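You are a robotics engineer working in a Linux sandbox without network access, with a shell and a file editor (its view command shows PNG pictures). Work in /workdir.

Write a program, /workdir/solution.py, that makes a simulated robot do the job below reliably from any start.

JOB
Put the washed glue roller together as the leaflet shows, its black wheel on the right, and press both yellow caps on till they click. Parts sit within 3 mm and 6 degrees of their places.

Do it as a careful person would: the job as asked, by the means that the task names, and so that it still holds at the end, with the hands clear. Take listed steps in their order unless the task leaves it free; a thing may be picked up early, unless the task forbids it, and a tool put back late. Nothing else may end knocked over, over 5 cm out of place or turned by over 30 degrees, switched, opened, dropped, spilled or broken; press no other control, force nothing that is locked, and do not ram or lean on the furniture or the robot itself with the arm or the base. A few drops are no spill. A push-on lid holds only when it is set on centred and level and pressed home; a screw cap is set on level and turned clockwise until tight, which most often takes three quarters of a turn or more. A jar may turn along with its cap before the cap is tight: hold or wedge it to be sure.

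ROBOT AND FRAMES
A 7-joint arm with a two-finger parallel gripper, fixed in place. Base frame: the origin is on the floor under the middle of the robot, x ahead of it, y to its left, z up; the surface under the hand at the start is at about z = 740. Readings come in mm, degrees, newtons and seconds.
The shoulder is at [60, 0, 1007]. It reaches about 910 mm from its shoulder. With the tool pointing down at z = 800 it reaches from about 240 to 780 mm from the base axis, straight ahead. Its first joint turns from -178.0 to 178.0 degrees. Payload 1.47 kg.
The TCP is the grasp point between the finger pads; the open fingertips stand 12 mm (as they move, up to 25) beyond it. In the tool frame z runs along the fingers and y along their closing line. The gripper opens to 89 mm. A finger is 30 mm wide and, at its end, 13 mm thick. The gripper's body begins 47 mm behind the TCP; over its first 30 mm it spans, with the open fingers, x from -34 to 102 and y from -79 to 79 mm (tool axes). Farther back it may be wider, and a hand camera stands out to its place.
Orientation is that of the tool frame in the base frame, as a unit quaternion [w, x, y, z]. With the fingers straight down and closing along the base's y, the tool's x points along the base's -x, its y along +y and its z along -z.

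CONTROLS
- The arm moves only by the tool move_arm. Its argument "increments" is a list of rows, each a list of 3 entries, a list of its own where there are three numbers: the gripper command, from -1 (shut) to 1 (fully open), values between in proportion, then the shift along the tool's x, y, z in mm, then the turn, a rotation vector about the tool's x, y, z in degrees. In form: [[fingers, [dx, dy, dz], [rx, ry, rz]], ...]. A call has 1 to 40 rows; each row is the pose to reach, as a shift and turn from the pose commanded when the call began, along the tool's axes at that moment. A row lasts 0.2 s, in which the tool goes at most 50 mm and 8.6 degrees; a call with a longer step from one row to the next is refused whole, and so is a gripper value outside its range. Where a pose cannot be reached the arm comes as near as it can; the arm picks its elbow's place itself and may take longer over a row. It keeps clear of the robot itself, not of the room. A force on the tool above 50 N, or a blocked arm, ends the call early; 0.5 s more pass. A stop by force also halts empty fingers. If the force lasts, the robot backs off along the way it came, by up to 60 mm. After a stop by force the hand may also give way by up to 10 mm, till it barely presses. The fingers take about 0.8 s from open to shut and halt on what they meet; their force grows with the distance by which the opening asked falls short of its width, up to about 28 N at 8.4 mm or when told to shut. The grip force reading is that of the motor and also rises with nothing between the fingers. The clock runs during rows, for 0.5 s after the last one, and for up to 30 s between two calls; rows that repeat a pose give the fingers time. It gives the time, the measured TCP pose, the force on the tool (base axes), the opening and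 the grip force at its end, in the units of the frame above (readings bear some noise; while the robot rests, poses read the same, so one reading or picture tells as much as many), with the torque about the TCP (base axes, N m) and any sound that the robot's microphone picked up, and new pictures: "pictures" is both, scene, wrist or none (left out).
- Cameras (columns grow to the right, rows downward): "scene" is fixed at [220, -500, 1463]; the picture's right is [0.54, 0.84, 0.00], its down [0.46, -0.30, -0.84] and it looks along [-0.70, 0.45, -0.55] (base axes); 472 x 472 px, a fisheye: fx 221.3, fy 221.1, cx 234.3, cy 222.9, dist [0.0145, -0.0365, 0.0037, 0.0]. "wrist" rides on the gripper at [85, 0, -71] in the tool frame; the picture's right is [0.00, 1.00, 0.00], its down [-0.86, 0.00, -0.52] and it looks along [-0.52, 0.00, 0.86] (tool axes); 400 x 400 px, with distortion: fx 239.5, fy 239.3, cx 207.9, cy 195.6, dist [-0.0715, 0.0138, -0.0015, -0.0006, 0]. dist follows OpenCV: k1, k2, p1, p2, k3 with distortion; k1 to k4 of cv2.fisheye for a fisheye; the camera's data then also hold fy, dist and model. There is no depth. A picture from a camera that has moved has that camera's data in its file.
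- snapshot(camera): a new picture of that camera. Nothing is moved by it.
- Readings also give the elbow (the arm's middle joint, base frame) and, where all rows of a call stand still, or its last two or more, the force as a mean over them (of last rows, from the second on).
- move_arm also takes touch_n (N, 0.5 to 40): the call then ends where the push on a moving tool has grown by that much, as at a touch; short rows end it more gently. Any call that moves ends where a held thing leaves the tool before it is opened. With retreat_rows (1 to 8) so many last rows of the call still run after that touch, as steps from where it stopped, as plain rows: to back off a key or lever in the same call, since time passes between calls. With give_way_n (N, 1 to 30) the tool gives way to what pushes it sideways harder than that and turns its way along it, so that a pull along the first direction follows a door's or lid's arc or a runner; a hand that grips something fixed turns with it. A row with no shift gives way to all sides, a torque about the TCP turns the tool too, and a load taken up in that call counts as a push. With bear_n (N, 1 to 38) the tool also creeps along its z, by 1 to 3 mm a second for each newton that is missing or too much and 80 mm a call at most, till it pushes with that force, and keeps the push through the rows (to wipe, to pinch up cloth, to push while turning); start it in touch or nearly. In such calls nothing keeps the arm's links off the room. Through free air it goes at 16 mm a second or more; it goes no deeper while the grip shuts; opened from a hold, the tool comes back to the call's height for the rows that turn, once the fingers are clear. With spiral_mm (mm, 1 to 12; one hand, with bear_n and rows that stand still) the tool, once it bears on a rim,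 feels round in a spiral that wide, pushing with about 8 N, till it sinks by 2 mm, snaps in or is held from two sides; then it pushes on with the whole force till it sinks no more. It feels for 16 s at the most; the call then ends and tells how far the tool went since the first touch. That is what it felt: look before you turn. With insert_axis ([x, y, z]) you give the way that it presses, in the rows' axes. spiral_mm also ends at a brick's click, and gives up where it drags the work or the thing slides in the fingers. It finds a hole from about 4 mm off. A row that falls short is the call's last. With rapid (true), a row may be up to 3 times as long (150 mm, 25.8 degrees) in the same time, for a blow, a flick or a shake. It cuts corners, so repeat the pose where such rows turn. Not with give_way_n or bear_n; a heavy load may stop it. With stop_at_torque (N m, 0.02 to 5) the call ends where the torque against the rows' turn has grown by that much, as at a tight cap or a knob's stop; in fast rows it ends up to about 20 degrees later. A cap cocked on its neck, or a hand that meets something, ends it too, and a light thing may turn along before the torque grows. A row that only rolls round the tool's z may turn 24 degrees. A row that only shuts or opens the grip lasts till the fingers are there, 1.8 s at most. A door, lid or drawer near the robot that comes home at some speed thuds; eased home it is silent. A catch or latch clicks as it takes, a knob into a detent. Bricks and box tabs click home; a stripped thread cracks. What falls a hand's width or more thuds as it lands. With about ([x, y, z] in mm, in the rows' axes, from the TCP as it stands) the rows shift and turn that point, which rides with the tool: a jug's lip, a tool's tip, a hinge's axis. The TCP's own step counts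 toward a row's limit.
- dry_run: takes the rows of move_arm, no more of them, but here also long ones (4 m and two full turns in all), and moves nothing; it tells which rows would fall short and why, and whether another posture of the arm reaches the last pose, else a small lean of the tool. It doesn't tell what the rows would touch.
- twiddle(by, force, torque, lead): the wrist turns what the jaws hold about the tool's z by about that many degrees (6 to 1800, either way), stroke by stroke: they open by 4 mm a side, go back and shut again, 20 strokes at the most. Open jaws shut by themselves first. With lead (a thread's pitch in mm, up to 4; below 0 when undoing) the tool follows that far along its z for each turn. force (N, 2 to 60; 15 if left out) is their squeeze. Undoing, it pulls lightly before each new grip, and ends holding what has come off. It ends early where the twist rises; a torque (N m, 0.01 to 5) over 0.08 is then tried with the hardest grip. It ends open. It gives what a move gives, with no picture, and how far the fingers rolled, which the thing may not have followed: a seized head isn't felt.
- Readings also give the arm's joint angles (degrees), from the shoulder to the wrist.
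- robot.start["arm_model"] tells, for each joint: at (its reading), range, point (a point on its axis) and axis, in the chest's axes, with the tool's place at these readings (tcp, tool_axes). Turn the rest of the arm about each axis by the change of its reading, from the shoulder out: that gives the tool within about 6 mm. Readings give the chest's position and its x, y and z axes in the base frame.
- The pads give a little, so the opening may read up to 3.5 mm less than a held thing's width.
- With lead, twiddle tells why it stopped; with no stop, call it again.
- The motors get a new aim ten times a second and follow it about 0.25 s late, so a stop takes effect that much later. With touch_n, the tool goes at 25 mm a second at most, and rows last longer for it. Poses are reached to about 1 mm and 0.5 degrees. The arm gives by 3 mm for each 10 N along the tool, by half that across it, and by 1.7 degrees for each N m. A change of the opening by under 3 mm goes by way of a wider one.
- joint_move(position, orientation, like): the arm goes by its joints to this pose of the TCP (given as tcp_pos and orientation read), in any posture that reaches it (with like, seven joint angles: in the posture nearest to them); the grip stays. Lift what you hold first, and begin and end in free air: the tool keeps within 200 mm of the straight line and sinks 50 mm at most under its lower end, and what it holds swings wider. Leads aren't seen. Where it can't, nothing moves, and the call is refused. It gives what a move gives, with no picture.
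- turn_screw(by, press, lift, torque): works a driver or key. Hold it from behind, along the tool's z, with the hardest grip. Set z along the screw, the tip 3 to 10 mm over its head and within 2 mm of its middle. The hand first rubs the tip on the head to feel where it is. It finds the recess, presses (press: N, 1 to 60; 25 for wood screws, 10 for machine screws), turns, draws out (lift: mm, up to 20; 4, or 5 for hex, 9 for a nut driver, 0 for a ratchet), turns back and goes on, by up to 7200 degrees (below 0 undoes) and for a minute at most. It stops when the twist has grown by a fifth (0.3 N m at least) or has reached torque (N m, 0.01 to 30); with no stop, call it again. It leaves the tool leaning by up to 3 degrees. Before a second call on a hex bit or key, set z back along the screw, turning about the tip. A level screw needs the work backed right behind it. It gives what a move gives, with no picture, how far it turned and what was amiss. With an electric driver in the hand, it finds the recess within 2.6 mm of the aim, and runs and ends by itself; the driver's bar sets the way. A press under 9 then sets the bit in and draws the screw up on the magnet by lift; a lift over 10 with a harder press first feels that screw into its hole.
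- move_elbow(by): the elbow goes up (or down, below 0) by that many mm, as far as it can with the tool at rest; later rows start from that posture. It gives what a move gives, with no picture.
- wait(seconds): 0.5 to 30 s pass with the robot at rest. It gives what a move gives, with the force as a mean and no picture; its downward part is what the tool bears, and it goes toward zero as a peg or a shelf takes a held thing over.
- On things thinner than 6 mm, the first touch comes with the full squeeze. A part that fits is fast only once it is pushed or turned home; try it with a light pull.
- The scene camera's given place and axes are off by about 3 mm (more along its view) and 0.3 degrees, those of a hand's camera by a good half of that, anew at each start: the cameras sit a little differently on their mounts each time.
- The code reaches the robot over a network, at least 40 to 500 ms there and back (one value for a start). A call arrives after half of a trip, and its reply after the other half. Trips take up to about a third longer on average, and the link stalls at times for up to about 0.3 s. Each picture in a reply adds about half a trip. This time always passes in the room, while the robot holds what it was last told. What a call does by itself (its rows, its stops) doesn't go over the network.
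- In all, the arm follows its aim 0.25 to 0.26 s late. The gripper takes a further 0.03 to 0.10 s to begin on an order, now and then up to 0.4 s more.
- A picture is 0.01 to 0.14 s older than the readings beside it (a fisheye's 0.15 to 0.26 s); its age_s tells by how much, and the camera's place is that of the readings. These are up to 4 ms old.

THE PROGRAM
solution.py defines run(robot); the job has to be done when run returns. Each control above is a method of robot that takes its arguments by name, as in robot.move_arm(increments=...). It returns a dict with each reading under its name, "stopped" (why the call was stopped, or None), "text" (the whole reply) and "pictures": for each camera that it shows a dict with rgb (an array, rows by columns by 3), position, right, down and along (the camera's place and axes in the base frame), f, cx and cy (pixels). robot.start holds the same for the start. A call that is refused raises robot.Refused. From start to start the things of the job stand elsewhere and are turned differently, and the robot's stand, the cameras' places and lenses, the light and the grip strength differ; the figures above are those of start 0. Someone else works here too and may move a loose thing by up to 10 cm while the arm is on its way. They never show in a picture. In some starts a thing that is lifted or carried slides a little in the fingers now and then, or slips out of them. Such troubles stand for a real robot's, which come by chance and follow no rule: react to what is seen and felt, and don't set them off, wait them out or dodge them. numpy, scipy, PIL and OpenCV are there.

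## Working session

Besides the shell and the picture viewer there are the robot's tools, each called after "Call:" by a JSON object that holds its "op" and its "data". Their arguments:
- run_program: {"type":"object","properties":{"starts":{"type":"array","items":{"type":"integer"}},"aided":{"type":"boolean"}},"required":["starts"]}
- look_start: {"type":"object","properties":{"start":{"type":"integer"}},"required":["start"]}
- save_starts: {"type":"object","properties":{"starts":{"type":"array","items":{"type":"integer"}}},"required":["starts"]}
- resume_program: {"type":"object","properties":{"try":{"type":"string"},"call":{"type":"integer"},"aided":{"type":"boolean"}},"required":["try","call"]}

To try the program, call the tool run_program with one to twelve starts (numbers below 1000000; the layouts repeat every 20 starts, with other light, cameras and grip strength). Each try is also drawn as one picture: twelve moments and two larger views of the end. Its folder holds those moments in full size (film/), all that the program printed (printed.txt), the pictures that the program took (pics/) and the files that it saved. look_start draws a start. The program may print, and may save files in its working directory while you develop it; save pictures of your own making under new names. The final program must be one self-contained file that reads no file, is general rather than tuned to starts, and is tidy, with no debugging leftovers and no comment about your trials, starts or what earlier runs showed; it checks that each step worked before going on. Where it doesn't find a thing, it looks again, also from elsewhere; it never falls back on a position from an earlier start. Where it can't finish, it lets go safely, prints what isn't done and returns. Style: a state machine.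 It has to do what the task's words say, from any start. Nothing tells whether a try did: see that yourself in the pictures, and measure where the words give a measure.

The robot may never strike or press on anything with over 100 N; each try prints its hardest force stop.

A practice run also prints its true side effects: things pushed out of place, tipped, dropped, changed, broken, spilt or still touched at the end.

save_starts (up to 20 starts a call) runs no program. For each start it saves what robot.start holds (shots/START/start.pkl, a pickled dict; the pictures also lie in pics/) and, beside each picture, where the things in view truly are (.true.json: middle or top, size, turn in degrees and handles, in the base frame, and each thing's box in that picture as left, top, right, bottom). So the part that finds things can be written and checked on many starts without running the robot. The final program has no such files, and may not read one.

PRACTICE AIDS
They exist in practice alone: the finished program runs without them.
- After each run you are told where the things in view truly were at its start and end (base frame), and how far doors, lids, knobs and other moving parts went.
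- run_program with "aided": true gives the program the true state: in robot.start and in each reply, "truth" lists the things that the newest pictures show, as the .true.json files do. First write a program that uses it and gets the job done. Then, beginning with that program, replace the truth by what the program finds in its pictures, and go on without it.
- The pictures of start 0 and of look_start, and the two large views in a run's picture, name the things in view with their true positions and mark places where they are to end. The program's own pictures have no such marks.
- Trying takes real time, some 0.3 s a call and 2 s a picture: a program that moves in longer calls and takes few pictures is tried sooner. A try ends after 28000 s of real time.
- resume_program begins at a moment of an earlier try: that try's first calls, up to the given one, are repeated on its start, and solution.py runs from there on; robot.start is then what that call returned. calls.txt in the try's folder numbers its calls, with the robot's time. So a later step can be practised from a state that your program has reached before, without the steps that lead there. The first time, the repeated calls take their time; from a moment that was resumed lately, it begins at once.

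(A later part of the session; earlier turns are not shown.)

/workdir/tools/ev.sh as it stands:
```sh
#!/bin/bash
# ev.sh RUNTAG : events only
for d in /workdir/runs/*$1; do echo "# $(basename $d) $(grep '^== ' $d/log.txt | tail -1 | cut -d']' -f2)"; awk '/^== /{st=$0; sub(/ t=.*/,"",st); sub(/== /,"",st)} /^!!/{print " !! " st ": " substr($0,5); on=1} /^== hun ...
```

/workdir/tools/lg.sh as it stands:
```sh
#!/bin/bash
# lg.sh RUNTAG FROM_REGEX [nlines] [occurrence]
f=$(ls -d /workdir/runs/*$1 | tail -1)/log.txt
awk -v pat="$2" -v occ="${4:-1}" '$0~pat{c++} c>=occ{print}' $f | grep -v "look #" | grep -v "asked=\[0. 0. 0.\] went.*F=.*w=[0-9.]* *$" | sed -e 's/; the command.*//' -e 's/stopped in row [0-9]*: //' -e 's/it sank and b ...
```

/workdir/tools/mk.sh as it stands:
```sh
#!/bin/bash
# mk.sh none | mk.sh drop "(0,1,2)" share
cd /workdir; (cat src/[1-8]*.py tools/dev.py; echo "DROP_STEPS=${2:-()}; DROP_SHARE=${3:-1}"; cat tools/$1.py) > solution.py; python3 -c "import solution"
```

```bash
cd /workdir && cat src/40_search.py src/45_plan.py
```

```text
# ---------------------------------------------------------------- searching

def thinned(points, count):
    return np.linspace(0, len(points) - 1, min(count, len(points))).astype(int)


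def tolerance(shape):
    """How coarsely a shape may be searched for."""
    return 12.0 if shape is LEAFLET else 3.0


def colour_marks(thing, view, others, edges):
    """Visible points with the colour they should have: on the thing, on its mark, and round it."""
    camera, shape, gap = view.camera, thing.shape, 2 * tolerance(thing.shape)
    eye = camera[:3, 3]
    marks = []
    for colour, local in ((shape.colour, shape.patches), ("black", shape.black_patches)):
        points = apply(thing.pose, local)
        points = points[~thing.hides(eye, points, -0.3) & view.shows(points, view.project(points), others)]
        marks.append((points[thinned(points, 30)], view.likeness(colour)))
    points, _, normals, _ = edges
    keep = thinned(points, 40)
    aside = gap * normals[keep] @ camera[:3, :2].T
    halo = np.vstack([points[keep] + aside, points[keep] - aside])
    if shape.colour == "grey":
        around = np.maximum(view.likeness("grey"), view.likeness("red"))
    else:
        around = view.open_field - view.likeness(shape.colour)
    return marks + [(halo[~thing.hides(eye, eye + 3 * (halo - eye), 0.6 * gap)], around)]


def agreement(thing, views, others, moves=np.eye(4)[None]):
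    """How well edges and colours agree with the thing after each of the moves (in the base frame)."""
    sums, counts = np.zeros((2, 4, len(moves)))
    for view in views:
        edges = points, _, normals, _ = view.edges_of(thing, others)
        if len(points) < 8:
            continue
        keep = thinned(points, 70)
        layers = np.round(np.degrees(np.arctan2(normals[keep, 1], normals[keep, 0])) / 22.5).astype(int) % 8
        reach = tolerance(thing.shape) * view.data["f"] / norm(thing.position - view.camera[:3, 3])
        outline = points[keep], view.edginess(int(np.clip(round(reach), 1, 7)))
        for k, (marks, image) in enumerate([outline] + colour_marks(thing, view, others, edges)):
            spots = view.spots(marks, moves)
            counts[k] += view.open_field.take(spots).sum(1)
            sums[k] += image.take(spots + (0 if k else layers * view.open_field.size)).sum(1)
    edge, inner = sums[0] / (counts[0] + 12), sums[1] / (counts[1] + 1)
    if thing.shape.rolls:       # a barrel shines, and shows its colour less purely
        inner = np.minimum(1.45 * inner, 1)
    black, halo = (sums[2:] + 1) / (counts[2:] + 1)
    return edge, (0.05 + 0.95 * inner) * (0.4 + 0.6 * black) * (0.2 + 0.8 * halo)


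def credit(thing, views, others):
    """How sure it is that a fitted thing is there, from 0 to 1."""
    return thing.support * thing.seen / (thing.seen + 8) * agreement(thing, views, others)[1][0]


def refit(thing, views, others, slack=None, span=10):
    """A copy of the thing, fitted to the views from up to so many pixels off, with its credit."""
    copy = Thing(thing.shape, thing.pose, slack or thing.slack, thing.slack_axes)
    align(copy, views, others, span)
    fit([copy], views, others, first=[thing.pose])
    copy.credit = credit(copy, views, others)
    return copy


def settle(thing, views, others, slack=Thing.ON_TABLE):
    """A loose part fitted to the views. It is taken to lie another way only where that fits clearly better."""
    best = refit(thing, views, others, slack)
    askew = refit(best, views, others, Thing.FREE)
    before, after = (apply(levelled(thing.shape, t.pose), thing.shape.shell) for t in (best, askew))
    if askew.clarity > 1.1 * best.clarity and norm(after - before).max() > 2:
        best = askew
    return best


def right_way_up(thing, views, others):
    """Of the poses that give a fitted thing much the same outline, the one that the views bear out."""
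    rivals = [refit(Thing(thing.shape, thing.pose @ other), views, others, (1, 1, 0.5, 0.5, 0.5, 2), span=3)
              for other in thing.shape.lookalikes]
    return max([thing] + rivals, key=lambda t: t.evidence + (t is thing) * 0.08 * abs(t.evidence))


def overlaps(thing, others):
    """Whether a thing would stand deep inside one of the others."""
    points = apply(thing.pose, thing.shape.shell)
    return any(other.shape.clearance(apply(inverse(other.pose), points), 1.0) < -5 for other in others)


def best_views(position, views, others, count):
    """The views that show most of what lies round a place, the sharpest first."""
    ring = position + np.array([radius * direction(a) for a in range(0, 360, 45) for radius in (20, 60)])
    merits = [view.shows(ring, view.project(ring), others).mean() / norm(position - view.camera[:3, 3]) for view in views]
    return [views[i] for i in np.argsort(merits)[::-1][:count] if merits[i] > 0.3 * max(merits)]


CELL = 6.0
GRID = np.stack(np.meshgrid(np.arange(-300, 1100, CELL), np.arange(-700, 1100, CELL), [TABLE]), -1)[:, :, 0]


def from_above(views, images, height=0.0, others=(), region=np.ones(GRID.shape[:2], bool)):
    """The mean of the views' images, laid out on a region of the grid at that height over the table."""
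    points = GRID[region] + height * Z
    total, shown = np.zeros(len(points)), np.zeros(len(points))
    for view, image in zip(views, images):
        spots = view.spots(points)[0]
        field = view.open_field.take(spots) > 0
        for other in others:
            field[field] = ~other.hides(view.camera[:3, 3], points[field], 1.0)
        total += image.take(spots) * field
        shown += field
    result = np.zeros(region.shape, np.float32)
    result[region] = total / np.maximum(shown, 1)
    return result


def table_top(views):
    """Which cells of the grid lie on the table: the hull of the largest grey stretch."""
    grey = from_above(views, [view.likeness("table") for view in views]) > 0.7
    grey = cv2.morphologyEx(grey.astype(np.uint8), cv2.MORPH_OPEN, np.ones((7, 7)))
    contours, _ = cv2.findContours(grey, cv2.RETR_EXTERNAL, cv2.CHAIN_APPROX_SIMPLE)
    if contours:
        cv2.fillConvexPoly(grey, cv2.convexHull(max(contours, key=cv2.contourArea)), 2)
    return grey == 2


def likely_places(shape, views, others, region, heights, count):
    """Places over a region of the grid where the shape's colour gathers, the likeliest first."""
    images = [view.likeness(shape.colour) for view in views]
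    if shape.colour == "grey":
        images = [cv2.erode(image, np.ones((5, 5))) * view.edginess(1).max(0) for image, view in zip(images, views)]
    images = [cv2.dilate(image, np.ones((3, 3))) for image in images]
    size = min(shape.radius, 150) / CELL
    shares = np.array([cv2.GaussianBlur(share, (0, 0), 0.4 * size) - 0.7 * cv2.GaussianBlur(share, (0, 0), 1.2 * size)
                       for share in (from_above(views, images, height, others, region) for height in heights)])
    places = []
    while len(places) < count and shares.max() > 0.005:
        level, *cell = np.unravel_index(shares.argmax(), shares.shape)
        place = GRID[tuple(cell)]
        places.append(place + heights[level] * Z)
        shares[:, norm(GRID - place) < max(0.45 * shape.radius, 20)] = 0
    return places


def floor_under(place, things):
    """The height of the table at a place, or of the base plate that stands there."""
    plates = [thing.shape.high[0, 2] for thing in things if thing.shape in (RACK, FRAME)
              and thing.shape.clearance(apply(inverse(thing.pose), [(*place[:2], TABLE + 2)]), 1.0) < 0]
    return TABLE + max(plates, default=0)


def guesses_at(shape, start, views, others, rises=(0,)):
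    """The best poses, each with a score, among those shifted from the start and turned about the vertical."""
    step = 1.3 * tolerance(shape)
    count = min(3 + shape.radius // (2 * step), 11)
    offsets = step * np.arange(-count, count + 1)
    moves = np.array([shift(x, y, z) for x in offsets for y in offsets for z in rises])
    middle = apply(start, shape.patches).mean(0) * (1, 1, 0)
    symmetric = any((start @ twin @ inverse(start))[2, 2] > 0.99 for twin in shape.twins[1:])
    yaws = np.arange(0, 180 if symmetric else 360, min(15.0, np.degrees(2.6 * tolerance(shape) / shape.radius)))
    if shape is LEAFLET:
        yaws = azimuth(middle) - 90 + yaws[yaws < 130] - 65
    guesses = []
    for yaw in yaws:
        at = shift(*middle) @ turn(z=yaw) @ shift(*-middle) @ start
        scores = np.multiply(*agreement(Thing(shape, at), views[:2], others, moves))
        guesses.append((scores.max(), moves[scores.argmax()] @ at))
    peaks = [g for k, g in enumerate(guesses) if g[0] >= max(guesses[k - 1][0], guesses[(k + 1) % len(guesses)][0])]
    return sorted(peaks, key=lambda guess: -guess[0])[:2]


def most_credible(things, others):
    return max((thing for thing in things if not overlaps(thing, others)), key=credit_of, default=None)


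def credit_of(thing):
    return thing.credit if thing else 0.0


def search(shape, views, others, region, rests=None):
    """The most credible thing of that shape that lies on the floor of a region of the grid, or None."""
    best = None
    height = apply(shape.rests[0], shape.patches)[:, 2].mean()
    for place in likely_places(shape, views, others, region, [height], 6):
        near, found = best_views(place, views, others, 3), []
        for rest in rests or shape.rests:
            middle = apply(rest, shape.patches).mean(0)
            start = shift(*(place - middle)[:2], floor_under(place, others)) @ rest
            found += [refit(Thing(shape, at), near, others, span=4 + tolerance(shape))
                      for _, at in guesses_at(shape, start, near, others)]
        best = max(best, most_credible(found, others), key=credit_of)
        if credit_of(best) > 0.55 and best.sure:
            break
    return best


def attitudes(shape):
    """Turns that tip a shape every way, about 25 degrees apart; of those that look the same, one."""
    if shape.rolls:
        return [turn(y=pitch) for pitch in ((0, 20, 40, -20, -40) if len(shape.twins) == 1 else (0, 20, 40))]
    kept = []
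    for x, y in itertools.product(np.arange(0, 360, 22.5), np.arange(-90, 91, 22.5)):
        tipped = turn(y=y) @ turn(x=x)
        if all((other @ twin)[2, :3] @ tipped[2, :3] < 0.94 for other in kept for twin in shape.twins):
            kept.append(tipped)
    return kept


def search_askew(shape, views, others, region):
    """The same for a thing that leans on others or lies on top of them."""
    found = []
    for place in likely_places(shape, views, others, region, range(10, 131, 15), 2):
        near, guesses = best_views(place, views, others, 4), []
        for attitude in attitudes(shape):
            start = shift(*place - apply(attitude, shape.patches).mean(0)) @ attitude
            guesses += guesses_at(shape, start, near, others, (-10, 0, 10))
        for _, at in sorted(guesses, key=lambda guess: -guess[0])[:8]:
            found.append(refit(refit(Thing(shape, at), near, others, Thing.FREE, span=12), near, others))
        if any(thing.sure for thing in found):
            break
    return most_credible(found, others)


# ---------------------------------------------------------------- planning

UPPER_ARM, FOREARM, FOREARM_DROOP, WRIST_OFFSET, HAND_LENGTH = 297.7, 351.2, 12.75, 76.0, 247.0
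LET_GO = 5.0        # how much wider than a part the fingers open to leave it
TILTS = (0, 6, -6, 12, -12, 18, -18, 24, -24, 30, -30, 37, -37, 45, -45, 53, -53, 60, -60)

# A grasp as planned: the tool's pose, the part's pose in the hand, where it is to go, how far above
# that it is let go, how wide its faces are apart, and how much wider the fingers open on the way in.
Plan = collections.namedtuple("Plan", "tool hold goal drop width spare cost")
NO_PLAN = Plan(None, None, None, 0, 0, 0, np.inf)


def lean_of(tool):
    return float(np.degrees(np.arccos(np.clip(-tool[2, 2], -1, 1))))


def wrist_of(tool):
    """The wrist's place from the shoulder with the elbow up, and how far the hand is bent down there."""
    along = tool[:3, 2]
    flange = tool[:3, 3] - HAND_LENGTH * along - SHOULDER
    outward = unit(flange * (1, 1, 0))
    forearm, bend = outward, 90.0
    for _ in range(3):
        wrist = flange - np.sign(bend) * WRIST_OFFSET * unit(forearm - (forearm @ along) * along)
        span = norm(wrist)
        inner = np.arccos(np.clip((FOREARM ** 2 + span ** 2 - UPPER_ARM ** 2) / (2 * FOREARM * span), -1, 1))
        pitch = np.arcsin(wrist[2] / span) - inner - np.radians(FOREARM_DROOP)
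        forearm = np.cos(pitch) * outward + np.sin(pitch) * Z
        bend = np.degrees(pitch - np.arctan2(along[2], along @ outward))
    return wrist, bend


def strain(tool):
    """How awkward a pose is for the arm; infinite where it is out of reach."""
    wrist, bend = wrist_of(tool)
    roll = abs(wrap(yaw_and_lean(tool)[0] - azimuth(tool[:3, 3])))
    if norm(wrist[:2]) < 130 or not 225 < norm(wrist) < 640 or roll > 160:
        return np.inf
    return max(0, (roll - 100) / 40) ** 2 + max(0, (norm(wrist) - 605) / 25) ** 2 + min(max(0, (15 - bend) / 10), 4)


@functools.cache
def hand_points(opening):
    """Points on the fingers and on the body of the hand."""
    shape = gripper_shape(opening)
    fine, coarse = shape.skin(3.0), shape.skin(12.0)
    return fine[fine[:, 2] > -17], coarse[coarse[:, 2] <= -17]


def room_for(tools, opening, things, limit=5.0, load=None):
    """The least clearance, up to a limit, of the hand and its load at these poses.

    It is below 0 also where they meet the table. The leaflet counts as nearer than it is.
    """
    least = limit
    clouds = [(points, points.mean(0), norm(points - points.mean(0)).max())
              for points in (*hand_points(round(opening)), load) if points is not None]
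    for tool, (points, middle, radius) in itertools.product(tools, clouds):
        least = min(least, 20 * ((points @ tool[2, :3]).min() + tool[2, 3] - TABLE))
        for thing in things:
            berth = 8.0 * (thing.shape is LEAFLET)
            relative = inverse(thing.pose) @ tool
            low, high = thing.shape.bounds
            centre = apply(relative, middle)
            if least > 0 and norm(centre - np.clip(centre, low, high)) < radius + limit + berth:
                least = min(least, thing.shape.clearance(apply(relative, points), limit + berth) - berth)
        if least <= 0:
            break
    return least


def grasps(part):
    """All ways to set the fingers on a part as it lies: the tool's pose, the width and a cost."""
    across, back = np.meshgrid(np.linspace(-15, 15, 31), np.linspace(-30, 0, 31))
    for grip in part.shape.grips:
        closing = part.pose[:3, grip.axis]
        if abs(closing[2]) > 0.65:
            continue
        down = unit(closing[2] * closing - Z)
        for tilt, (j, sink) in itertools.product(TILTS, enumerate(grip.sinks)):
            cosine, sine, _ = direction(tilt)
            depth = back * cosine - across * sine
            touching = depth > depth.max() - sink - grip.rise
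            offset = (-(across * cosine + back * sine)[touching].mean(), 0, sink - depth.max())
            for sign, (i, anchor) in itertools.product((1, -1), enumerate(grip.anchors)):
                upright = pose(apply(part.pose, anchor), np.c_[sign * np.cross(closing, down), sign * closing, down])
                tool = upright @ shift(*offset) @ turn(y=tilt) @ shift(z=-reach_of_tips(grip.width))
                yield tool, grip.width, grip.cost + 0.3 * i + 0.5 * j


def way_in(tool, width, part, things):
    """What it costs the hand to get to a grasp and lift off, and the spare opening that it takes."""
    least = room_for([shift(z=up) @ tool for up in (0, 15, 40)], width, things)
    best = (np.inf, 0)
    if least > 1 and room_for([tool], width + 6, [part]) > 1:
        for spare in (20, 14, 9):
            room = min(least, room_for([tool @ shift(z=-back) for back in (0, 8, 20, 45)], min(width + spare, 89), things))
            if room > 1:
                best = min(best, (0.08 * (20 - spare) + 0.5 * max(0, 4 - room), spare))
            if room >= min(least, 4):
                break
    return best


def way_out(tool, width, things, drops):
    """What it costs the hand to let go at that pose and leave, and the drop that it takes."""
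    best = (np.inf, 0)
    for drop in sorted(drops, reverse=True):
        at = shift(z=drop) @ tool
        room = room_for([at @ shift(z=-back) for back in (0, 15)], width + LET_GO, things, 3.0)
        if room < 0.3:
            break
        best = min(best, (0.12 * drop + 0.4 * (3 - room), drop))
    if best[0] < np.inf and room_for([shift(z=best[1] + up) @ tool for up in (10, 25, 50)], width + LET_GO, things) < 0.3:
        return np.inf, 0
    return best


def plan_move(part, goals, things, drops=(0,), shunned=()):
    """The best grasp that takes a part to one of the goals, each a pose with a cost.

    Where there is none, the plan's cost is infinite.
    """
    options = []
    for tool, width, cost in grasps(part):
        cost += (lean_of(tool) / 25) ** 2 + strain(tool) + strain(tool @ shift(z=-70))
        cost += sum(4 for other in shunned if norm(untwist(inverse(other) @ tool)) < 20)
        hold = inverse(part.pose) @ tool
        for goal, extra in goals if cost < np.inf else ():
            lean = lean_of(goal @ hold)
            if lean < 62:
                options.append((cost + extra + (lean / 16) ** 2, tool, width, goal, goal @ hold))
    best, entries, patience = NO_PLAN, {}, 150
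    for cost, tool, width, goal, end in sorted(options, key=lambda option: option[0]):
        patience -= best is not NO_PLAN
        if cost > best.cost or not patience:
            break
        if id(tool) not in entries:
            entries[id(tool)] = way_in(tool, width, part, things)
        entry, spare = entries[id(tool)]
        if cost + entry < best.cost:
            cost += strain(end) + strain(shift(z=100) @ end) / 2
        if cost + entry < best.cost:
            leaving, drop = way_out(end, width, things, drops)
            if cost + entry + leaving < best.cost:
                best = Plan(tool, inverse(tool) @ part.pose, goal, drop, width, spare, cost + entry + leaving)
    return best


def canted(part):
    """The part as it would stand if the closing fingers tipped it a little onto one edge."""
    for axis, angle in itertools.product(part.pose[:3, :3].T, (13, -13)):
        if abs(axis[2]) < 0.3:
            at = pose(part.position, (turn(*angle * axis) @ part.pose)[:3, :3])
            yield Thing(part.shape, shift(z=bottom_of(part.shape, part.pose) - bottom_of(part.shape, at)) @ at)


def bottom_of(shape, at):
    return apply(at, shape.shell)[:, 2].min()


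def likenesses(shape, at):
    """The poses in which a shape looks the same as at that one."""
    rolls = range(-30, 31, 10) if shape.rolls else (0,)
    return [at @ twin @ turn(x=roll) for twin in shape.twins for roll in rolls]


def levelled(shape, at):
    """The same pose, a roller being rolled so that its y lies level."""
    if not shape.rolls or abs(at[2, 0]) > 0.95:
        return at
    y = unit(np.cross(Z, at[:3, 0]))
    return pose(at[:3, 3], np.c_[at[:3, 0], y, np.cross(at[:3, 0], y)])


def viewpoint(target, yaw, distance, slant):
    """The tool pose whose camera looks at the target, so far off the vertical, from the heading yaw."""
    tool = hand((0, 0, 0), yaw) @ turn(y=31.2 - slant)
    camera = tool @ CAMERA_IN_TOOL
    return shift(*(target - distance * camera[:3, 2] - camera[:3, 3])) @ tool


def viewpoints(target, distance, count, things, blinds, taken=()):
    """Clear tool poses that show the target past the blinds from different sides."""
    ring = target + np.array([15 * direction(angle) + 8 * Z for angle in range(0, 360, 60)])
    options = []
    for roll, slant, farther in itertools.product(range(-135, 136, 30), (31, 16, 0, -15), (0, 50, 110)):
        tool = viewpoint(target, azimuth(target) + roll, distance + farther, slant)
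        cost = strain(tool) + (31 - slant) / 30 + farther / 50 + abs(roll) / 200
        if cost < np.inf:
            eye = (tool @ CAMERA_IN_TOOL)[:3, 3]
            hidden = np.any([np.zeros(len(ring))] + [blind.hides(eye, ring, 1.0) for blind in blinds], 0)
            options.append((cost + 6 * hidden.mean(), unit(target - eye), tool))
    chosen, sights = [], [unit(target - view.camera[:3, 3]) for view in taken]
    while options and len(chosen) < count:
        options.sort(key=lambda o: o[0] + 6 * sum(max(0, 0.75 - norm(o[1] - sight)) for sight in sights))
        _, sight, tool = options.pop(0)
        if room_for([tool], 89, things, 20.0) > 15:
            chosen.append(tool)
            sights.append(sight)
    return sorted(chosen, key=lambda tool: wrap(yaw_and_lean(tool)[0] - azimuth(target)))
```

```bash
cd /workdir && cat src/50_arm.py && sed -n 1,250p src/60_job.py
```

```text
# ---------------------------------------------------------------- moving

HEADROOM = 135.0        # over the table, for whatever the arm swings across it


def polar(tool):
    """Azimuth, radius, height, roll and lean of the tool, as seen from the shoulder."""
    angle = azimuth(tool[:3, 3])
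    roll, lean = yaw_and_lean(turn(z=-angle) @ tool)
    return np.r_[angle, norm((tool[:3, 3] - SHOULDER)[:2]), tool[2, 3], roll, lean[:2]]


def from_polar(p):
    return shift(*SHOULDER[:2]) @ turn(z=p[0]) @ hand((p[1], 0, p[2]), p[3], (*p[4:], 0))


def way(start, goal, step=40.0, last_joint=0.0):
    """Poses a row apart that swing round the shoulder, the wrist rolling the way it has room for."""
    a, b = polar(start), polar(goal)
    roll = wrap(b[3] - a[3])
    a[3] = b[3] - roll if abs(roll) < 20 else wrap(a[3] + last_joint) - last_joint
    rough = [from_polar(p) for p in np.linspace(a, b, 7)]
    moves = np.array([untwist(inverse(p) @ q) for p, q in zip(rough, rough[1:])])
    count = 1 + int(6 * max(norm(moves[:, :3]).max() / step, norm(moves[:, 3:]).max() / 7.5))
    return [from_polar(p) for p in np.linspace(a, b, count + 1)[1:]]


def raised(tool, height, pull=0.0):
    """The tool at that height or more, pulled toward the shoulder and kept within easy reach."""
    p = polar(tool)
    p[1:3] = max(p[1] - pull, min(p[1], 330)), max(p[2], height)
    for _ in range(30):
        span = norm(wrist_of(from_polar(p))[0])
        p[1] += 8 * (int(span < 235) - int(span > 630))
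    return from_polar(p)


def route(start, goal, opening, things, load=None):
    """The stops of the lowest way up, across and down that has room; None if there is none."""
    points = np.vstack([hand_points(round(opening))[0]] + ([] if load is None else [load]))
    floor = TABLE + HEADROOM - min((points @ tool[2, :3]).min() for tool in (start, goal))
    best = (0.0, None)
    for higher, pull in sorted(itertools.product((0, 60, 130, 190), (0, 50, 120)), key=sum):
        up, over = (raised(tool, floor + higher, pull) for tool in (start, goal))
        room = room_for(way(up, over, 25.0), opening, things, 20.0, load)
        if room > best[0]:
            legs = way(start, up, 20.0)[1:] + way(over, goal, 20.0)[:-1]
            room = min(room, max(1, 5 * room_for(legs, opening, things, 4.0, load)))
        if room > best[0]:
            best = (room, [up, over, goal])
        if room >= 20:
            break
    return best[1]


class Arm:
    """The robot. Each move is worked out from the measured pose, so errors do not add up."""

    def __init__(self, robot):
        self.robot, self.reading = robot, robot.start
        self.grip = 1.0
        self.mount = np.zeros(6)
        self.latched = False    # whether the last that was heard of a catch was its taking

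    @property
    def tool(self):
        w, x, y, z = self.reading["orientation"]
        return pose(self.reading["tcp_pos"], Rotation.from_quat([x, y, z, w]).as_matrix())

    @property
    def opening(self):
        return self.reading["gripper_width"]

    def follow(self, start, poses, **options):
        """Go through the poses, one to a row. Returns why the arm stopped early, or None."""
        while poses:
            batch, poses = poses[:20], poses[20:]
            steps = [untwist(inverse(start) @ p) for p in batch]
            rows = [[self.grip, step[:3].tolist(), step[3:].tolist()] for step in steps]
            self.reading = self.robot.move_arm(increments=rows, **options)
            for sound in re.findall("snap|click|pop", str(self.reading.get("heard"))):
                self.latched = sound != "pop"
            if self.reading["stopped"] or "out of reach" in self.reading["text"]:
                return self.reading["stopped"] or "out of reach"
            start = batch[-1]
        return None

    def go(self, goal, step=40.0, start=None, **options):
        start = self.tool if start is None else start
        return self.follow(start, way(start, goal, step, self.reading["joint angles"][6]) + [goal], **options)

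    def stay(self, rows, **options):
        return self.follow(self.tool, [self.tool] * rows, **options)

    def open_to(self, opening):
        self.grip = float(np.clip(opening / 44.5 - 1, -1, 1))
        self.stay(3)

    def look(self, load=None):
        picture = self.robot.snapshot(camera="wrist")["pictures"]["wrist"]
        return View(picture, self.tool[:3, 3], self.opening, self.mount, load)


# ---------------------------------------------------------------- the job

# A step of the leaflet: the part's seat in the frame, its place in the rack, the heights above the seat
# at which it meets its guides and at which it may be let go, its top, and the push that seats it.
Step = collections.namedtuple("Step", "name shape seat in_rack gates drops top push")
STEPS = (
    Step("trough", TROUGH, (0, 0, 26), None, (94, 6), (0,), -11, 8),
    Step("wiper", WIPER, (0, 24.5, 74), (0, 74, 34), (58,), (0, 10, 20), 26, 6),
    Step("brass roller", BRASS, (0, 0, 56), (0, -80, 38), (54,), range(0, 28, 3), 20, 0),
    Step("rubber roller", RUBBER, (0, 0, 88), (0, 0, 34), (22,), (0, 3, 6), 12, 0),
    Step("right cap", CAP, (72, 0, 109), None, (7.5,), (0,), 9.4, 20),
    Step("left cap", CAP, (-72, 0, 109), None, (7.5,), (0,), 9.4, 20),
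    Step("shelf", SHELF, (0, -56, 71), None, (9,), (0, 2, 4), 4.7, 8),
)
SURE, LIKELY = 0.45, 0.2        # credits
MOST_TROUBLES = 10              # in one step


class Trouble(Exception):
    """Something did not work. The message tells what; a state may be named that puts it right."""

    def __init__(self, message, remedy=None):
        super().__init__(message)
        self.remedy = remedy


def misfit(shape, at, goal):
    """How far a pose is from the nearest one that looks like the goal, in mm and degrees."""
    errors = [untwist(inverse(levelled(shape, goal @ twin)) @ levelled(shape, at)) for twin in shape.twins]
    error = min(errors, key=lambda e: norm(e[3:]))
    return norm(error[:3]), norm(error[3:])


class Assembly:
    """A state machine: each state is a method that returns the next one."""

    def __init__(self, robot):
        self.arm = Arm(robot)
        self.ahead = azimuth(self.arm.tool[:3, 3])
        self.frame = self.rack = self.leaflet = None
        self.views = []             # of the last survey
        self.close_views = []       # of this step's part since it last moved
        self.table = None           # the cells of the grid that lie on the table
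        self.loose = {}             # for each step to come, its part where last seen
        self.done = []
        self.plan = NO_PLAN
        self.staging = False        # whether the plan only sets the part down for a better grip
        self.hold = None            # the part's pose in the hand
        self.shunned = []           # grasps that failed
        self.barren = []            # places where a part seemed to be and was not
        self.troubles = 0
        self.remedy = None

    def run(self):
        state = self.survey
        while state:
            try:
                state = state()
            except (Trouble, self.arm.robot.Refused) as trouble:
                print(f"{self.step.name}: {trouble}")
                self.troubles += 1
                self.remedy = getattr(trouble, "remedy", None)
                state = self.recover if self.troubles < MOST_TROUBLES else self.give_up
                if self.troubles > MOST_TROUBLES + 2:
                    break
        missing = [step.name for step in STEPS if step not in self.done]
        print("Not done: " + ", ".join(missing) if missing else "The glue roller is put together.")

    # ------------------------------------------------------------ what is known

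    @property
    def step(self):
        return next((step for step in STEPS if step not in self.done), STEPS[-1])

    def seat(self, step):
        return self.frame.pose @ shift(*step.seat)

    def seated(self):
        return [Thing(step.shape, self.seat(step)) for step in self.done]

    def things(self, but=None):
        """All that is known to stand on the table."""
        known = [self.frame, self.rack, self.leaflet, *self.loose.values()]
        return [thing for thing in known if thing is not None and thing is not but] + self.seated()

    def near(self, position, distance):
        return self.table & (norm((GRID - position)[..., :2]) < distance)

    def free_spots(self, part):
        """Places near a part, in easy reach, with bare table all round."""
        bare = from_above(self.views, [view.likeness("table") for view in self.views]) > 0.6
        bare = bare & self.table | (norm((GRID - part.position)[..., :2]) < part.shape.radius + 10)
        for thing in self.things(but=part):
            bare &= norm((GRID - thing.position)[..., :2]) > min(thing.shape.radius, 130)
        room = CELL * cv2.distanceTransform(bare.astype(np.uint8), cv2.DIST_L2, 3) - part.shape.radius
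        reach = norm((GRID - SHOULDER)[..., :2])
        merit = 4 * np.minimum(room, 60) - np.abs(reach - 500) - 0.3 * norm(GRID - part.position)
        merit[room < 5] = -np.inf
        spots = []
        while len(spots) < 3 and merit.max() > -np.inf:
            spots.append(GRID[np.unravel_index(merit.argmax(), merit.shape)])
            merit[norm(GRID - spots[-1]) < 70] = -np.inf
        return spots

    def resting_places(self, part):
        """Poses in which a part can be left on the table, each with a cost. Its top had best face the robot."""
        shape, places = part.shape, []
        for (i, spot), yaw in itertools.product(enumerate(self.free_spots(part)), range(0, 360, 30)):
            for (rest, regrips), twin in itertools.product(zip(shape.rests, shape.regrips), shape.twins):
                at = shift(*spot) @ turn(z=yaw) @ rest @ twin
                if regrips < np.inf:
                    places.append((at, 0.5 * i + 20 * regrips + 6 * (1 + at[:3, 2] @ direction(azimuth(spot))) - 6))
        return places

    # ------------------------------------------------------------ moves and looks

    def feel(self, goal, step=40.0, **options):
        """Move toward a pose; tells whether a touch ended the move."""
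        stopped = self.arm.go(goal, step, **options)
        self.check_hold()
        if stopped == "out of reach":
            raise Trouble("a pose is out of reach")
        return bool(stopped)

    def move(self, goal, step=40.0, **options):
        if self.feel(goal, step, **options):
            raise Trouble("the hand met something on its way")

    def check_hold(self):
        if self.hold is not None and self.arm.opening < 0.5 * self.plan.width:
            below = pose((*(self.arm.tool @ self.hold)[:2, 3], TABLE)) @ self.step.shape.rests[0]
            self.hold, self.loose[self.step] = None, Thing(self.step.shape, below)
            raise Trouble("it slipped out of the fingers")

    def travel(self, goal, but=None):
        load = None if self.hold is None else apply(self.hold, self.step.shape.shell)
        stops = route(self.arm.tool, goal, self.arm.opening, self.things(but), load)
        if stops is None:
            raise Trouble("there is no clear way")
        for stop in stops:
            if stop is goal or norm(untwist(inverse(self.arm.tool) @ stop)) > 6 < norm(untwist(inverse(goal) @ stop)):
                self.move(stop)

    def look(self):
        """A view of the room, past whatever the hand holds."""
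        return self.arm.look(None if self.hold is None else Thing(self.step.shape, self.hold))

    def look_round(self, target, distance, count, blinds, taken=()):
        """The views already taken of a place, and so many more from other sides."""
        views = list(taken)
        if self.arm.grip < 1 and self.hold is None:
            self.arm.open_to(89)
        for tool in viewpoints(target, distance, count, self.things(), blinds, taken):
            self.travel(tool)
            views.append(self.look())
        if not views:
            raise Trouble("there is no place to look from")
        return views

    def in_hand(self, view, others):
        """The held part as a view shows it. It is taken to have slid far only where that fits clearly better."""
        part = Thing(self.step.shape, view.tool @ self.plan.hold, slack_axes=view.tool[:3, :3])
        slid = refit(part, [view], others, (4, 0.3, 4, 0.25, 5, 0.8), span=18)
        part = refit(part, [view], others, (1.2, 0.3, 1.8, 0.25, 1.5, 0.6))
        if slid.clarity > 1.2 * part.clarity:
            part, self.plan = slid, self.plan._replace(hold=inverse(view.tool) @ slid.pose)
        self.hold = inverse(view.tool) @ part.pose
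        return part

    def inspect(self, guess, others):
        """A loose part as two close looks at a guess of its pose show it."""
        views = self.look_round(guess.position, 240, 2, others)
        self.close_views += views
        part = settle(guess, views, others)
        if self.troubles:
            part = right_way_up(part, best_views(part.position, self.close_views, others, 4), others)
        part.pose, part.slack = levelled(part.shape, part.pose), Thing.ON_TABLE
        return part

    def aim(self, lift):
        """By sight, bring the held part so far above its seat."""
        goal_in_frame = inverse(self.frame.pose) @ self.plan.goal
        for patience in range(6):
            view = self.arm.look()
            others = self.things(but=self.frame)
            part = self.in_hand(view, others + [self.frame])
            frame = refit(self.frame, [view], others + [part], (3, 3, 1, 0.08, 0.08, 1), span=7)
            if frame.support < 0.55 or frame.credit < LIKELY:
                raise Trouble("the frame is not where it was", self.find_frame)
            goal = shift(z=lift) @ frame.pose @ goal_in_frame
            error = untwist(inverse(part.pose) @ goal)
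            if part.shape.rolls:
                goal = goal @ turn(x=-error[3])
                error[3] = 0
            off = goal[:3, 3] - part.position
            if norm(off[:2]) < 0.5 + 0.1 * patience and abs(off[2]) < 2 and norm(error[3:]) * part.shape.radius < 50:
                return
            self.move(goal @ inverse(part.pose) @ view.tool, 10.0, start=view.tool, touch_n=8)

    def lift(self):
        """How far the held part is above its goal."""
        return (self.arm.tool @ self.hold)[2, 3] - self.plan.goal[2, 3]

    def sink(self, depth, touch, **options):
        return self.feel(shift(z=-depth) @ self.arm.tool, 3.0 if depth > 15 else 1.5, touch_n=touch, **options)

    def bear(self, force, **options):
        self.arm.stay(6, bear_n=force, insert_axis=(-Z @ self.arm.tool[:3, :3]).tolist(), **options)
        self.check_hold()

    def rise(self, by):
        self.move(raised(self.arm.tool, self.arm.tool[2, 3] + by), 5.0, give_way_n=3, touch_n=20)

    def get_clear(self):
        """Lift the hand, and what it holds, above all that stands on the table."""
        lowest = self.arm.tool[2, 3] - reach_of_tips(0)
        if self.hold is not None:
            lowest = min(lowest, bottom_of(self.step.shape, self.arm.tool @ self.hold))
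        if lowest < TABLE + HEADROOM - 15:
            self.rise(TABLE + HEADROOM - 10 - lowest)

    def let_go(self):
        self.hold = None
        self.arm.open_to(self.arm.opening + LET_GO + 0.5)

    # ------------------------------------------------------------ states

    def survey(self):
        """Look along the table from high up, to both sides as far as it goes."""
        def look_at(angle):
            self.move(viewpoint(SHOULDER * (1, 1, 0) + 520 * direction(angle) + TABLE * Z, angle, 490, 0))
            self.views.append(self.arm.look())
            return self.views[-1]

        self.move(raised(self.arm.tool, 1100))
        self.arm.open_to(89)
        self.views = []
        middle = self.ahead + 9 * (self.troubles % 3)
        first = look_at(middle)
        for side in (1, -1):
            view = first
            for angle in middle + side * np.array([27, 54, 81]):
                strip = SHOULDER * (1, 1, 0) + TABLE * Z + np.arange(350, 750, 10)[:, None] * direction(angle - 10 * side)
                if view.likeness("table").take(view.spots(strip)).mean() < 0.08 or abs(angle) > 150:
                    break
                view = look_at(angle)
        self.table = table_top(self.views) & (norm((GRID - SHOULDER)[..., :2]) < 950)
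        self.leaflet = self.leaflet or search(LEAFLET, self.views, [], self.table)
```

```bash
cd /workdir && sed -n 250,500p src/60_job.py; ls src; cat mk.sh ev.sh lg.sh; cat dev.py 2>/dev/null || cat src/9*; cat off.py; cat sv.py; cat ed.py
```

```text
        self.leaflet = self.leaflet or search(LEAFLET, self.views, [], self.table)
        frame = search(FRAME, self.views, [self.leaflet] * bool(self.leaflet), self.table)
        if frame is None or frame.credit < LIKELY:
            raise Trouble("the frame is not to be seen")
        self.frame = frame
        return self.calibrate

    def calibrate(self):
        """Fix the frame's pose and the camera's mount from four sides."""
        views = self.look_round(self.frame.position + 50 * Z, 235, 4, [self.leaflet] * bool(self.leaflet))
        self.frame = refit(self.frame, views, self.things(but=self.frame))
        fit([self.frame], views, self.things(but=self.frame), (5, 4, 3, 2, 1.5, 1.5), calibrate=len(views) > 2)
        if self.frame.support < 0.6:
            raise Trouble("the frame is not where it was")
        return self.take_stock

    def take_stock(self):
        """Find the rack and all loose parts in the pictures of the survey."""
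        region = self.near(self.frame.position, 550)
        self.loose = {}
        if self.rack is None:
            self.leaflet = search(LEAFLET, self.views, [self.frame], region)
            self.rack = search(RACK, self.views, self.things(), region)
        for place in self.barren:
            region &= ~self.near(place, 40)
        for step in sorted((s for s in STEPS if s not in self.done), key=lambda s: (not s.in_rack, s.shape is TROUGH)):
            if step.in_rack and self.rack and not (step is self.step and self.troubles):
                self.loose[step] = Thing(step.shape, self.rack.pose @ shift(*step.in_rack))
                continue
            for rests in (step.shape.rests[:1], step.shape.rests):
                part = search(step.shape, self.views, self.things(), region, rests)
                if part and part.credit > (LIKELY / 2 if rests is step.shape.rests else SURE):
                    self.loose[step] = part
                    break
        return self.locate

    def find_frame(self):
        """Look for the frame round where it was, with the part still in the hand."""
        views = self.look_round(self.frame.position, 330, 3, [])
        others = [thing for thing in (self.rack, self.leaflet, *self.loose.values()) if thing]
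        frame = refit(self.frame, views, self.things(but=self.frame))
        if not frame.sure:
            frame = max(frame, search(FRAME, views, others, self.near(self.frame.position, 200)), key=credit_of)
        if frame.credit < LIKELY:
            raise Trouble("the frame is not to be seen", self.put_aside)
        moved = np.hypot(*misfit(FRAME, frame.pose, self.frame.pose)) > 2
        self.plan = self.plan._replace(goal=frame.pose @ inverse(self.frame.pose) @ self.plan.goal)
        self.frame = frame
        return self.carry if moved else self.put_aside

    def locate(self):
        """Look at this step's part from close by."""
        guess = self.loose.get(self.step)
        if guess is None:
            raise Trouble("it is not to be seen")
        self.close_views = []
        part = self.inspect(guess, self.things(but=guess))
        if not part.sure:
            return self.hunt
        self.loose[self.step] = part
        return self.choose_grasp

    def hunt(self):
        """Search for the part round where it was: near by, then farther off, then on top of things."""
        guess = self.loose[self.step]
        shape, others, best = guess.shape, self.things(but=guess), None
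        for method, reach, distance, looks in ((search, 160, 0, 0), (search, 340, 400, 3), (search_askew, 250, 0, 0)):
            if looks:
                self.close_views = self.look_round(guess.position, distance, looks, others, self.close_views)
            found = method(shape, self.close_views, others, self.near(guess.position, reach))
            if credit_of(found) > LIKELY:
                best = max(best, self.inspect(found, others), key=credit_of)
            if best and best.sure:
                break
        if credit_of(best) < LIKELY or best.support < 0.6:
            self.barren.append(self.loose.pop(self.step).position)
            raise Trouble("it is not where it was")
        self.loose[self.step] = best
        return self.choose_grasp

    def choose_grasp(self):
        """Plan to take the part straight to its seat, or else to where it can be gripped better."""
        step, part = self.step, self.loose[self.step]
        if np.less(misfit(step.shape, part.pose, self.seat(step)), (2.8, 5)).all():
            del self.loose[step]
            return self.press if step.shape is CAP else self.check
        others = self.things(but=part)
        goals = [(goal, 0) for goal in likenesses(step.shape, self.seat(step))]
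        self.plan, self.staging = plan_move(part, goals, others, step.drops, self.shunned), False
        if self.plan.cost > 14:
            goals = self.resting_places(part)
            staged = plan_move(part, goals, others, (0,), self.shunned)
            if staged is NO_PLAN and self.plan is NO_PLAN:
                staged = min((plan_move(tipped, goals, others, (0,), self.shunned) for tipped in canted(part)),
                             key=lambda plan: plan.cost, default=NO_PLAN)
            if staged.cost + 10 < self.plan.cost:
                self.plan, self.staging = staged, True
        if self.plan is NO_PLAN:
            raise Trouble("the hand has no room to grip it")
        return self.pick

    def pick(self):
        part, plan = self.loose[self.step], self.plan
        others, grasp = self.things(but=part), inverse(part.pose) @ plan.tool
        self.shunned.append(plan.tool)
        self.travel(plan.tool @ shift(z=-70))
        self.arm.open_to(plan.width + plan.spare)
        for back in (22, 0):
            view = self.arm.look()
            seen = refit(part, [view], others, (5, 5, 0.5, 0.08, 0.08, 4))
            if self.troubles:
                seen = max(seen, refit(seen, [view], others, (3, 3, 3, 3, 3, 3)), key=lambda t: t.clarity * (1.15 if t is seen else 1))
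            if seen.credit < 0.5 * min(self.loose[self.step].credit, 0.6):
                raise Trouble("it is not where it was")
            part = seen
            self.move(part.pose @ grasp @ shift(z=-back), 5.0, start=view.tool, touch_n=5)
        self.arm.open_to(0)
        if not max(0.5 * plan.width, plan.width - 4) < self.arm.opening < plan.width + (6 if self.staging else 2):
            self.arm.open_to(plan.width + plan.spare)
            raise Trouble("the fingers did not close on it")
        self.hold, self.arm.latched = plan.hold, False
        del self.loose[self.step]
        self.rise(45)
        self.in_hand(self.arm.look(), others)
        return self.set_down if self.staging else self.carry

    def put_aside(self):
        """Plan to leave the held part on the table, to start the step afresh."""
        part = Thing(self.step.shape, self.arm.tool @ self.hold)
        costs = []
        for rest, cost in self.resting_places(part):
            for goal in likenesses(part.shape, rest):
                tool = goal @ inverse(self.hold)
                costs.append((cost + strain(tool) + (lean_of(tool) / 16) ** 2, goal, tool))
        for cost, goal, tool in sorted(costs, key=lambda option: option[0]):
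            if cost < np.inf and way_out(tool, self.plan.width, self.things(), (0, 4))[0] < np.inf:
                self.plan, self.staging = self.plan._replace(goal=goal), True
                return self.set_down
        raise Trouble("there is no room to put it down")

    def set_down(self):
        """Stand the part on the free spot of the plan."""
        goal = self.plan.goal
        self.travel(shift(z=25) @ goal @ inverse(self.hold))
        self.in_hand(self.arm.look(), self.things())
        self.move(shift(z=10) @ goal @ inverse(self.hold), 5.0, touch_n=4)
        self.sink(15, 3)
        self.let_go()
        self.loose[self.step] = Thing(self.step.shape, goal)
        self.rise(40)
        return self.locate if self.troubles < MOST_TROUBLES else self.withdraw

    def carry(self):
        """Bring the part over the frame."""
        above = max(self.step.gates[0] + 12, TABLE + HEADROOM - 10 - bottom_of(self.step.shape, self.plan.goal))
        self.travel(shift(z=above) @ self.plan.goal @ inverse(self.hold))
        return self.insert

    def insert(self):
        """Aim the part at its guides and lower it by feel; a cap is pushed on till it clicks."""
        step, drop = self.step, self.plan.drop
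        for gate in step.gates:
            rim = max(gate - 5, 0.65 * gate, drop + 2)      # stopped above this, the part is not in its guides
            self.aim(gate + 4)
            self.sink(min(12, self.lift() - drop + 2), 3)
            if self.lift() > rim and step.push:
                self.bear(step.push, spiral_mm=2.5)
            for aside in (0, 2.7, -5.4):
                if self.lift() > rim and not step.push:
                    self.move(shift(*aside * self.frame.pose[:3, 0] + 3 * Z) @ self.arm.tool, 5.0, touch_n=8)
                    self.sink(12, 5, give_way_n=2)
        if step.shape is CAP and not self.arm.latched:
            self.bear(step.push)
        for _ in range(3):
            if drop + 2.5 < self.lift() <= rim and step.shape is not CAP:
                self.sink(self.lift() - drop + 2 * (drop == 0), 6, give_way_n=2)
        if self.lift() > drop + 4.5:
            raise Trouble("it did not go in", self.put_aside if self.troubles % 3 == 2 else None)
        self.let_go()
        self.get_clear()
        return self.press if step.shape is CAP and not self.arm.latched else self.check

    def press(self):
        """Press the part home with the shut fingertips."""
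        step = self.step
        top = self.seat(step)[:3, 3] + (step.top + reach_of_tips(0)) * Z
        tools = [hand(top, heading(self.frame.pose[:3, 0]) + yaw) for yaw in range(0, 360, 90)]
        tool = min(tools, key=lambda t: strain(t) - room_for([t], 0, self.things()))
        self.arm.open_to(0)
        self.travel(shift(z=20) @ tool)
        self.move(shift(z=14) @ tool, 10.0, touch_n=4)
        self.sink(18, 4)
        self.bear(30 if step.shape is CAP else 8)
        self.get_clear()
        return self.check

    def check(self):
        """See from two sides that the part sits in its place."""
        step = self.step
        views = self.look_round(self.seat(step)[:3, 3], 215, 2, self.things())
        frame = refit(self.frame, views, self.things(but=self.frame) + [Thing(step.shape, self.seat(step))])
        if frame.credit < LIKELY:
            raise Trouble("the frame is not where it was", self.survey)
        self.frame = frame
        part = refit(Thing(step.shape, self.seat(step)), views, self.things(), (4, 4, 4, 5, 5, 5))
        off, turned = misfit(step.shape, part.pose, self.seat(step))
        proud = part.position[2] - self.seat(step)[2, 3]
        if part.credit < LIKELY or off > 2.8 or turned > 5 or step.shape is CAP and not self.arm.latched and proud > 1:
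            self.loose[step] = part
            nearly = part.credit > LIKELY and off < 8 and proud > 1 and self.troubles % 3 < 2
            raise Trouble("it does not sit in its place", self.press if nearly else None)
        self.loose.pop(step, None)
        self.done.append(step)
        self.troubles, self.shunned, self.barren = 0, [], []
        return self.withdraw if len(self.done) == len(STEPS) else self.locate

    def recover(self):
        """Get clear, then take the step up again from what is known."""
        self.get_clear()
        if self.hold is not None:
            return self.remedy or (self.set_down if self.staging else self.carry)
        return self.remedy or (self.locate if self.step in self.loose else self.survey)

    def give_up(self):
        self.get_clear()
        return self.withdraw if self.hold is None else self.put_aside

    def withdraw(self):
        self.arm.go(raised(self.arm.tool, 1050, 60))
        return None


def run(robot):
    Assembly(robot).run()
10_geometry.py
20_shapes.py
30_vision.py
40_search.py
45_plan.py
50_arm.py
60_job.pycat: mk.sh: No such file or directory
cat: ev.sh: No such file or directory
cat: lg.sh: No such file or directory
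cat: 'src/9*': No such file or directory
cat: off.py: No such file or directory
cat: sv.py: No such file or directory
cat: ed.py: No such file or directory
```

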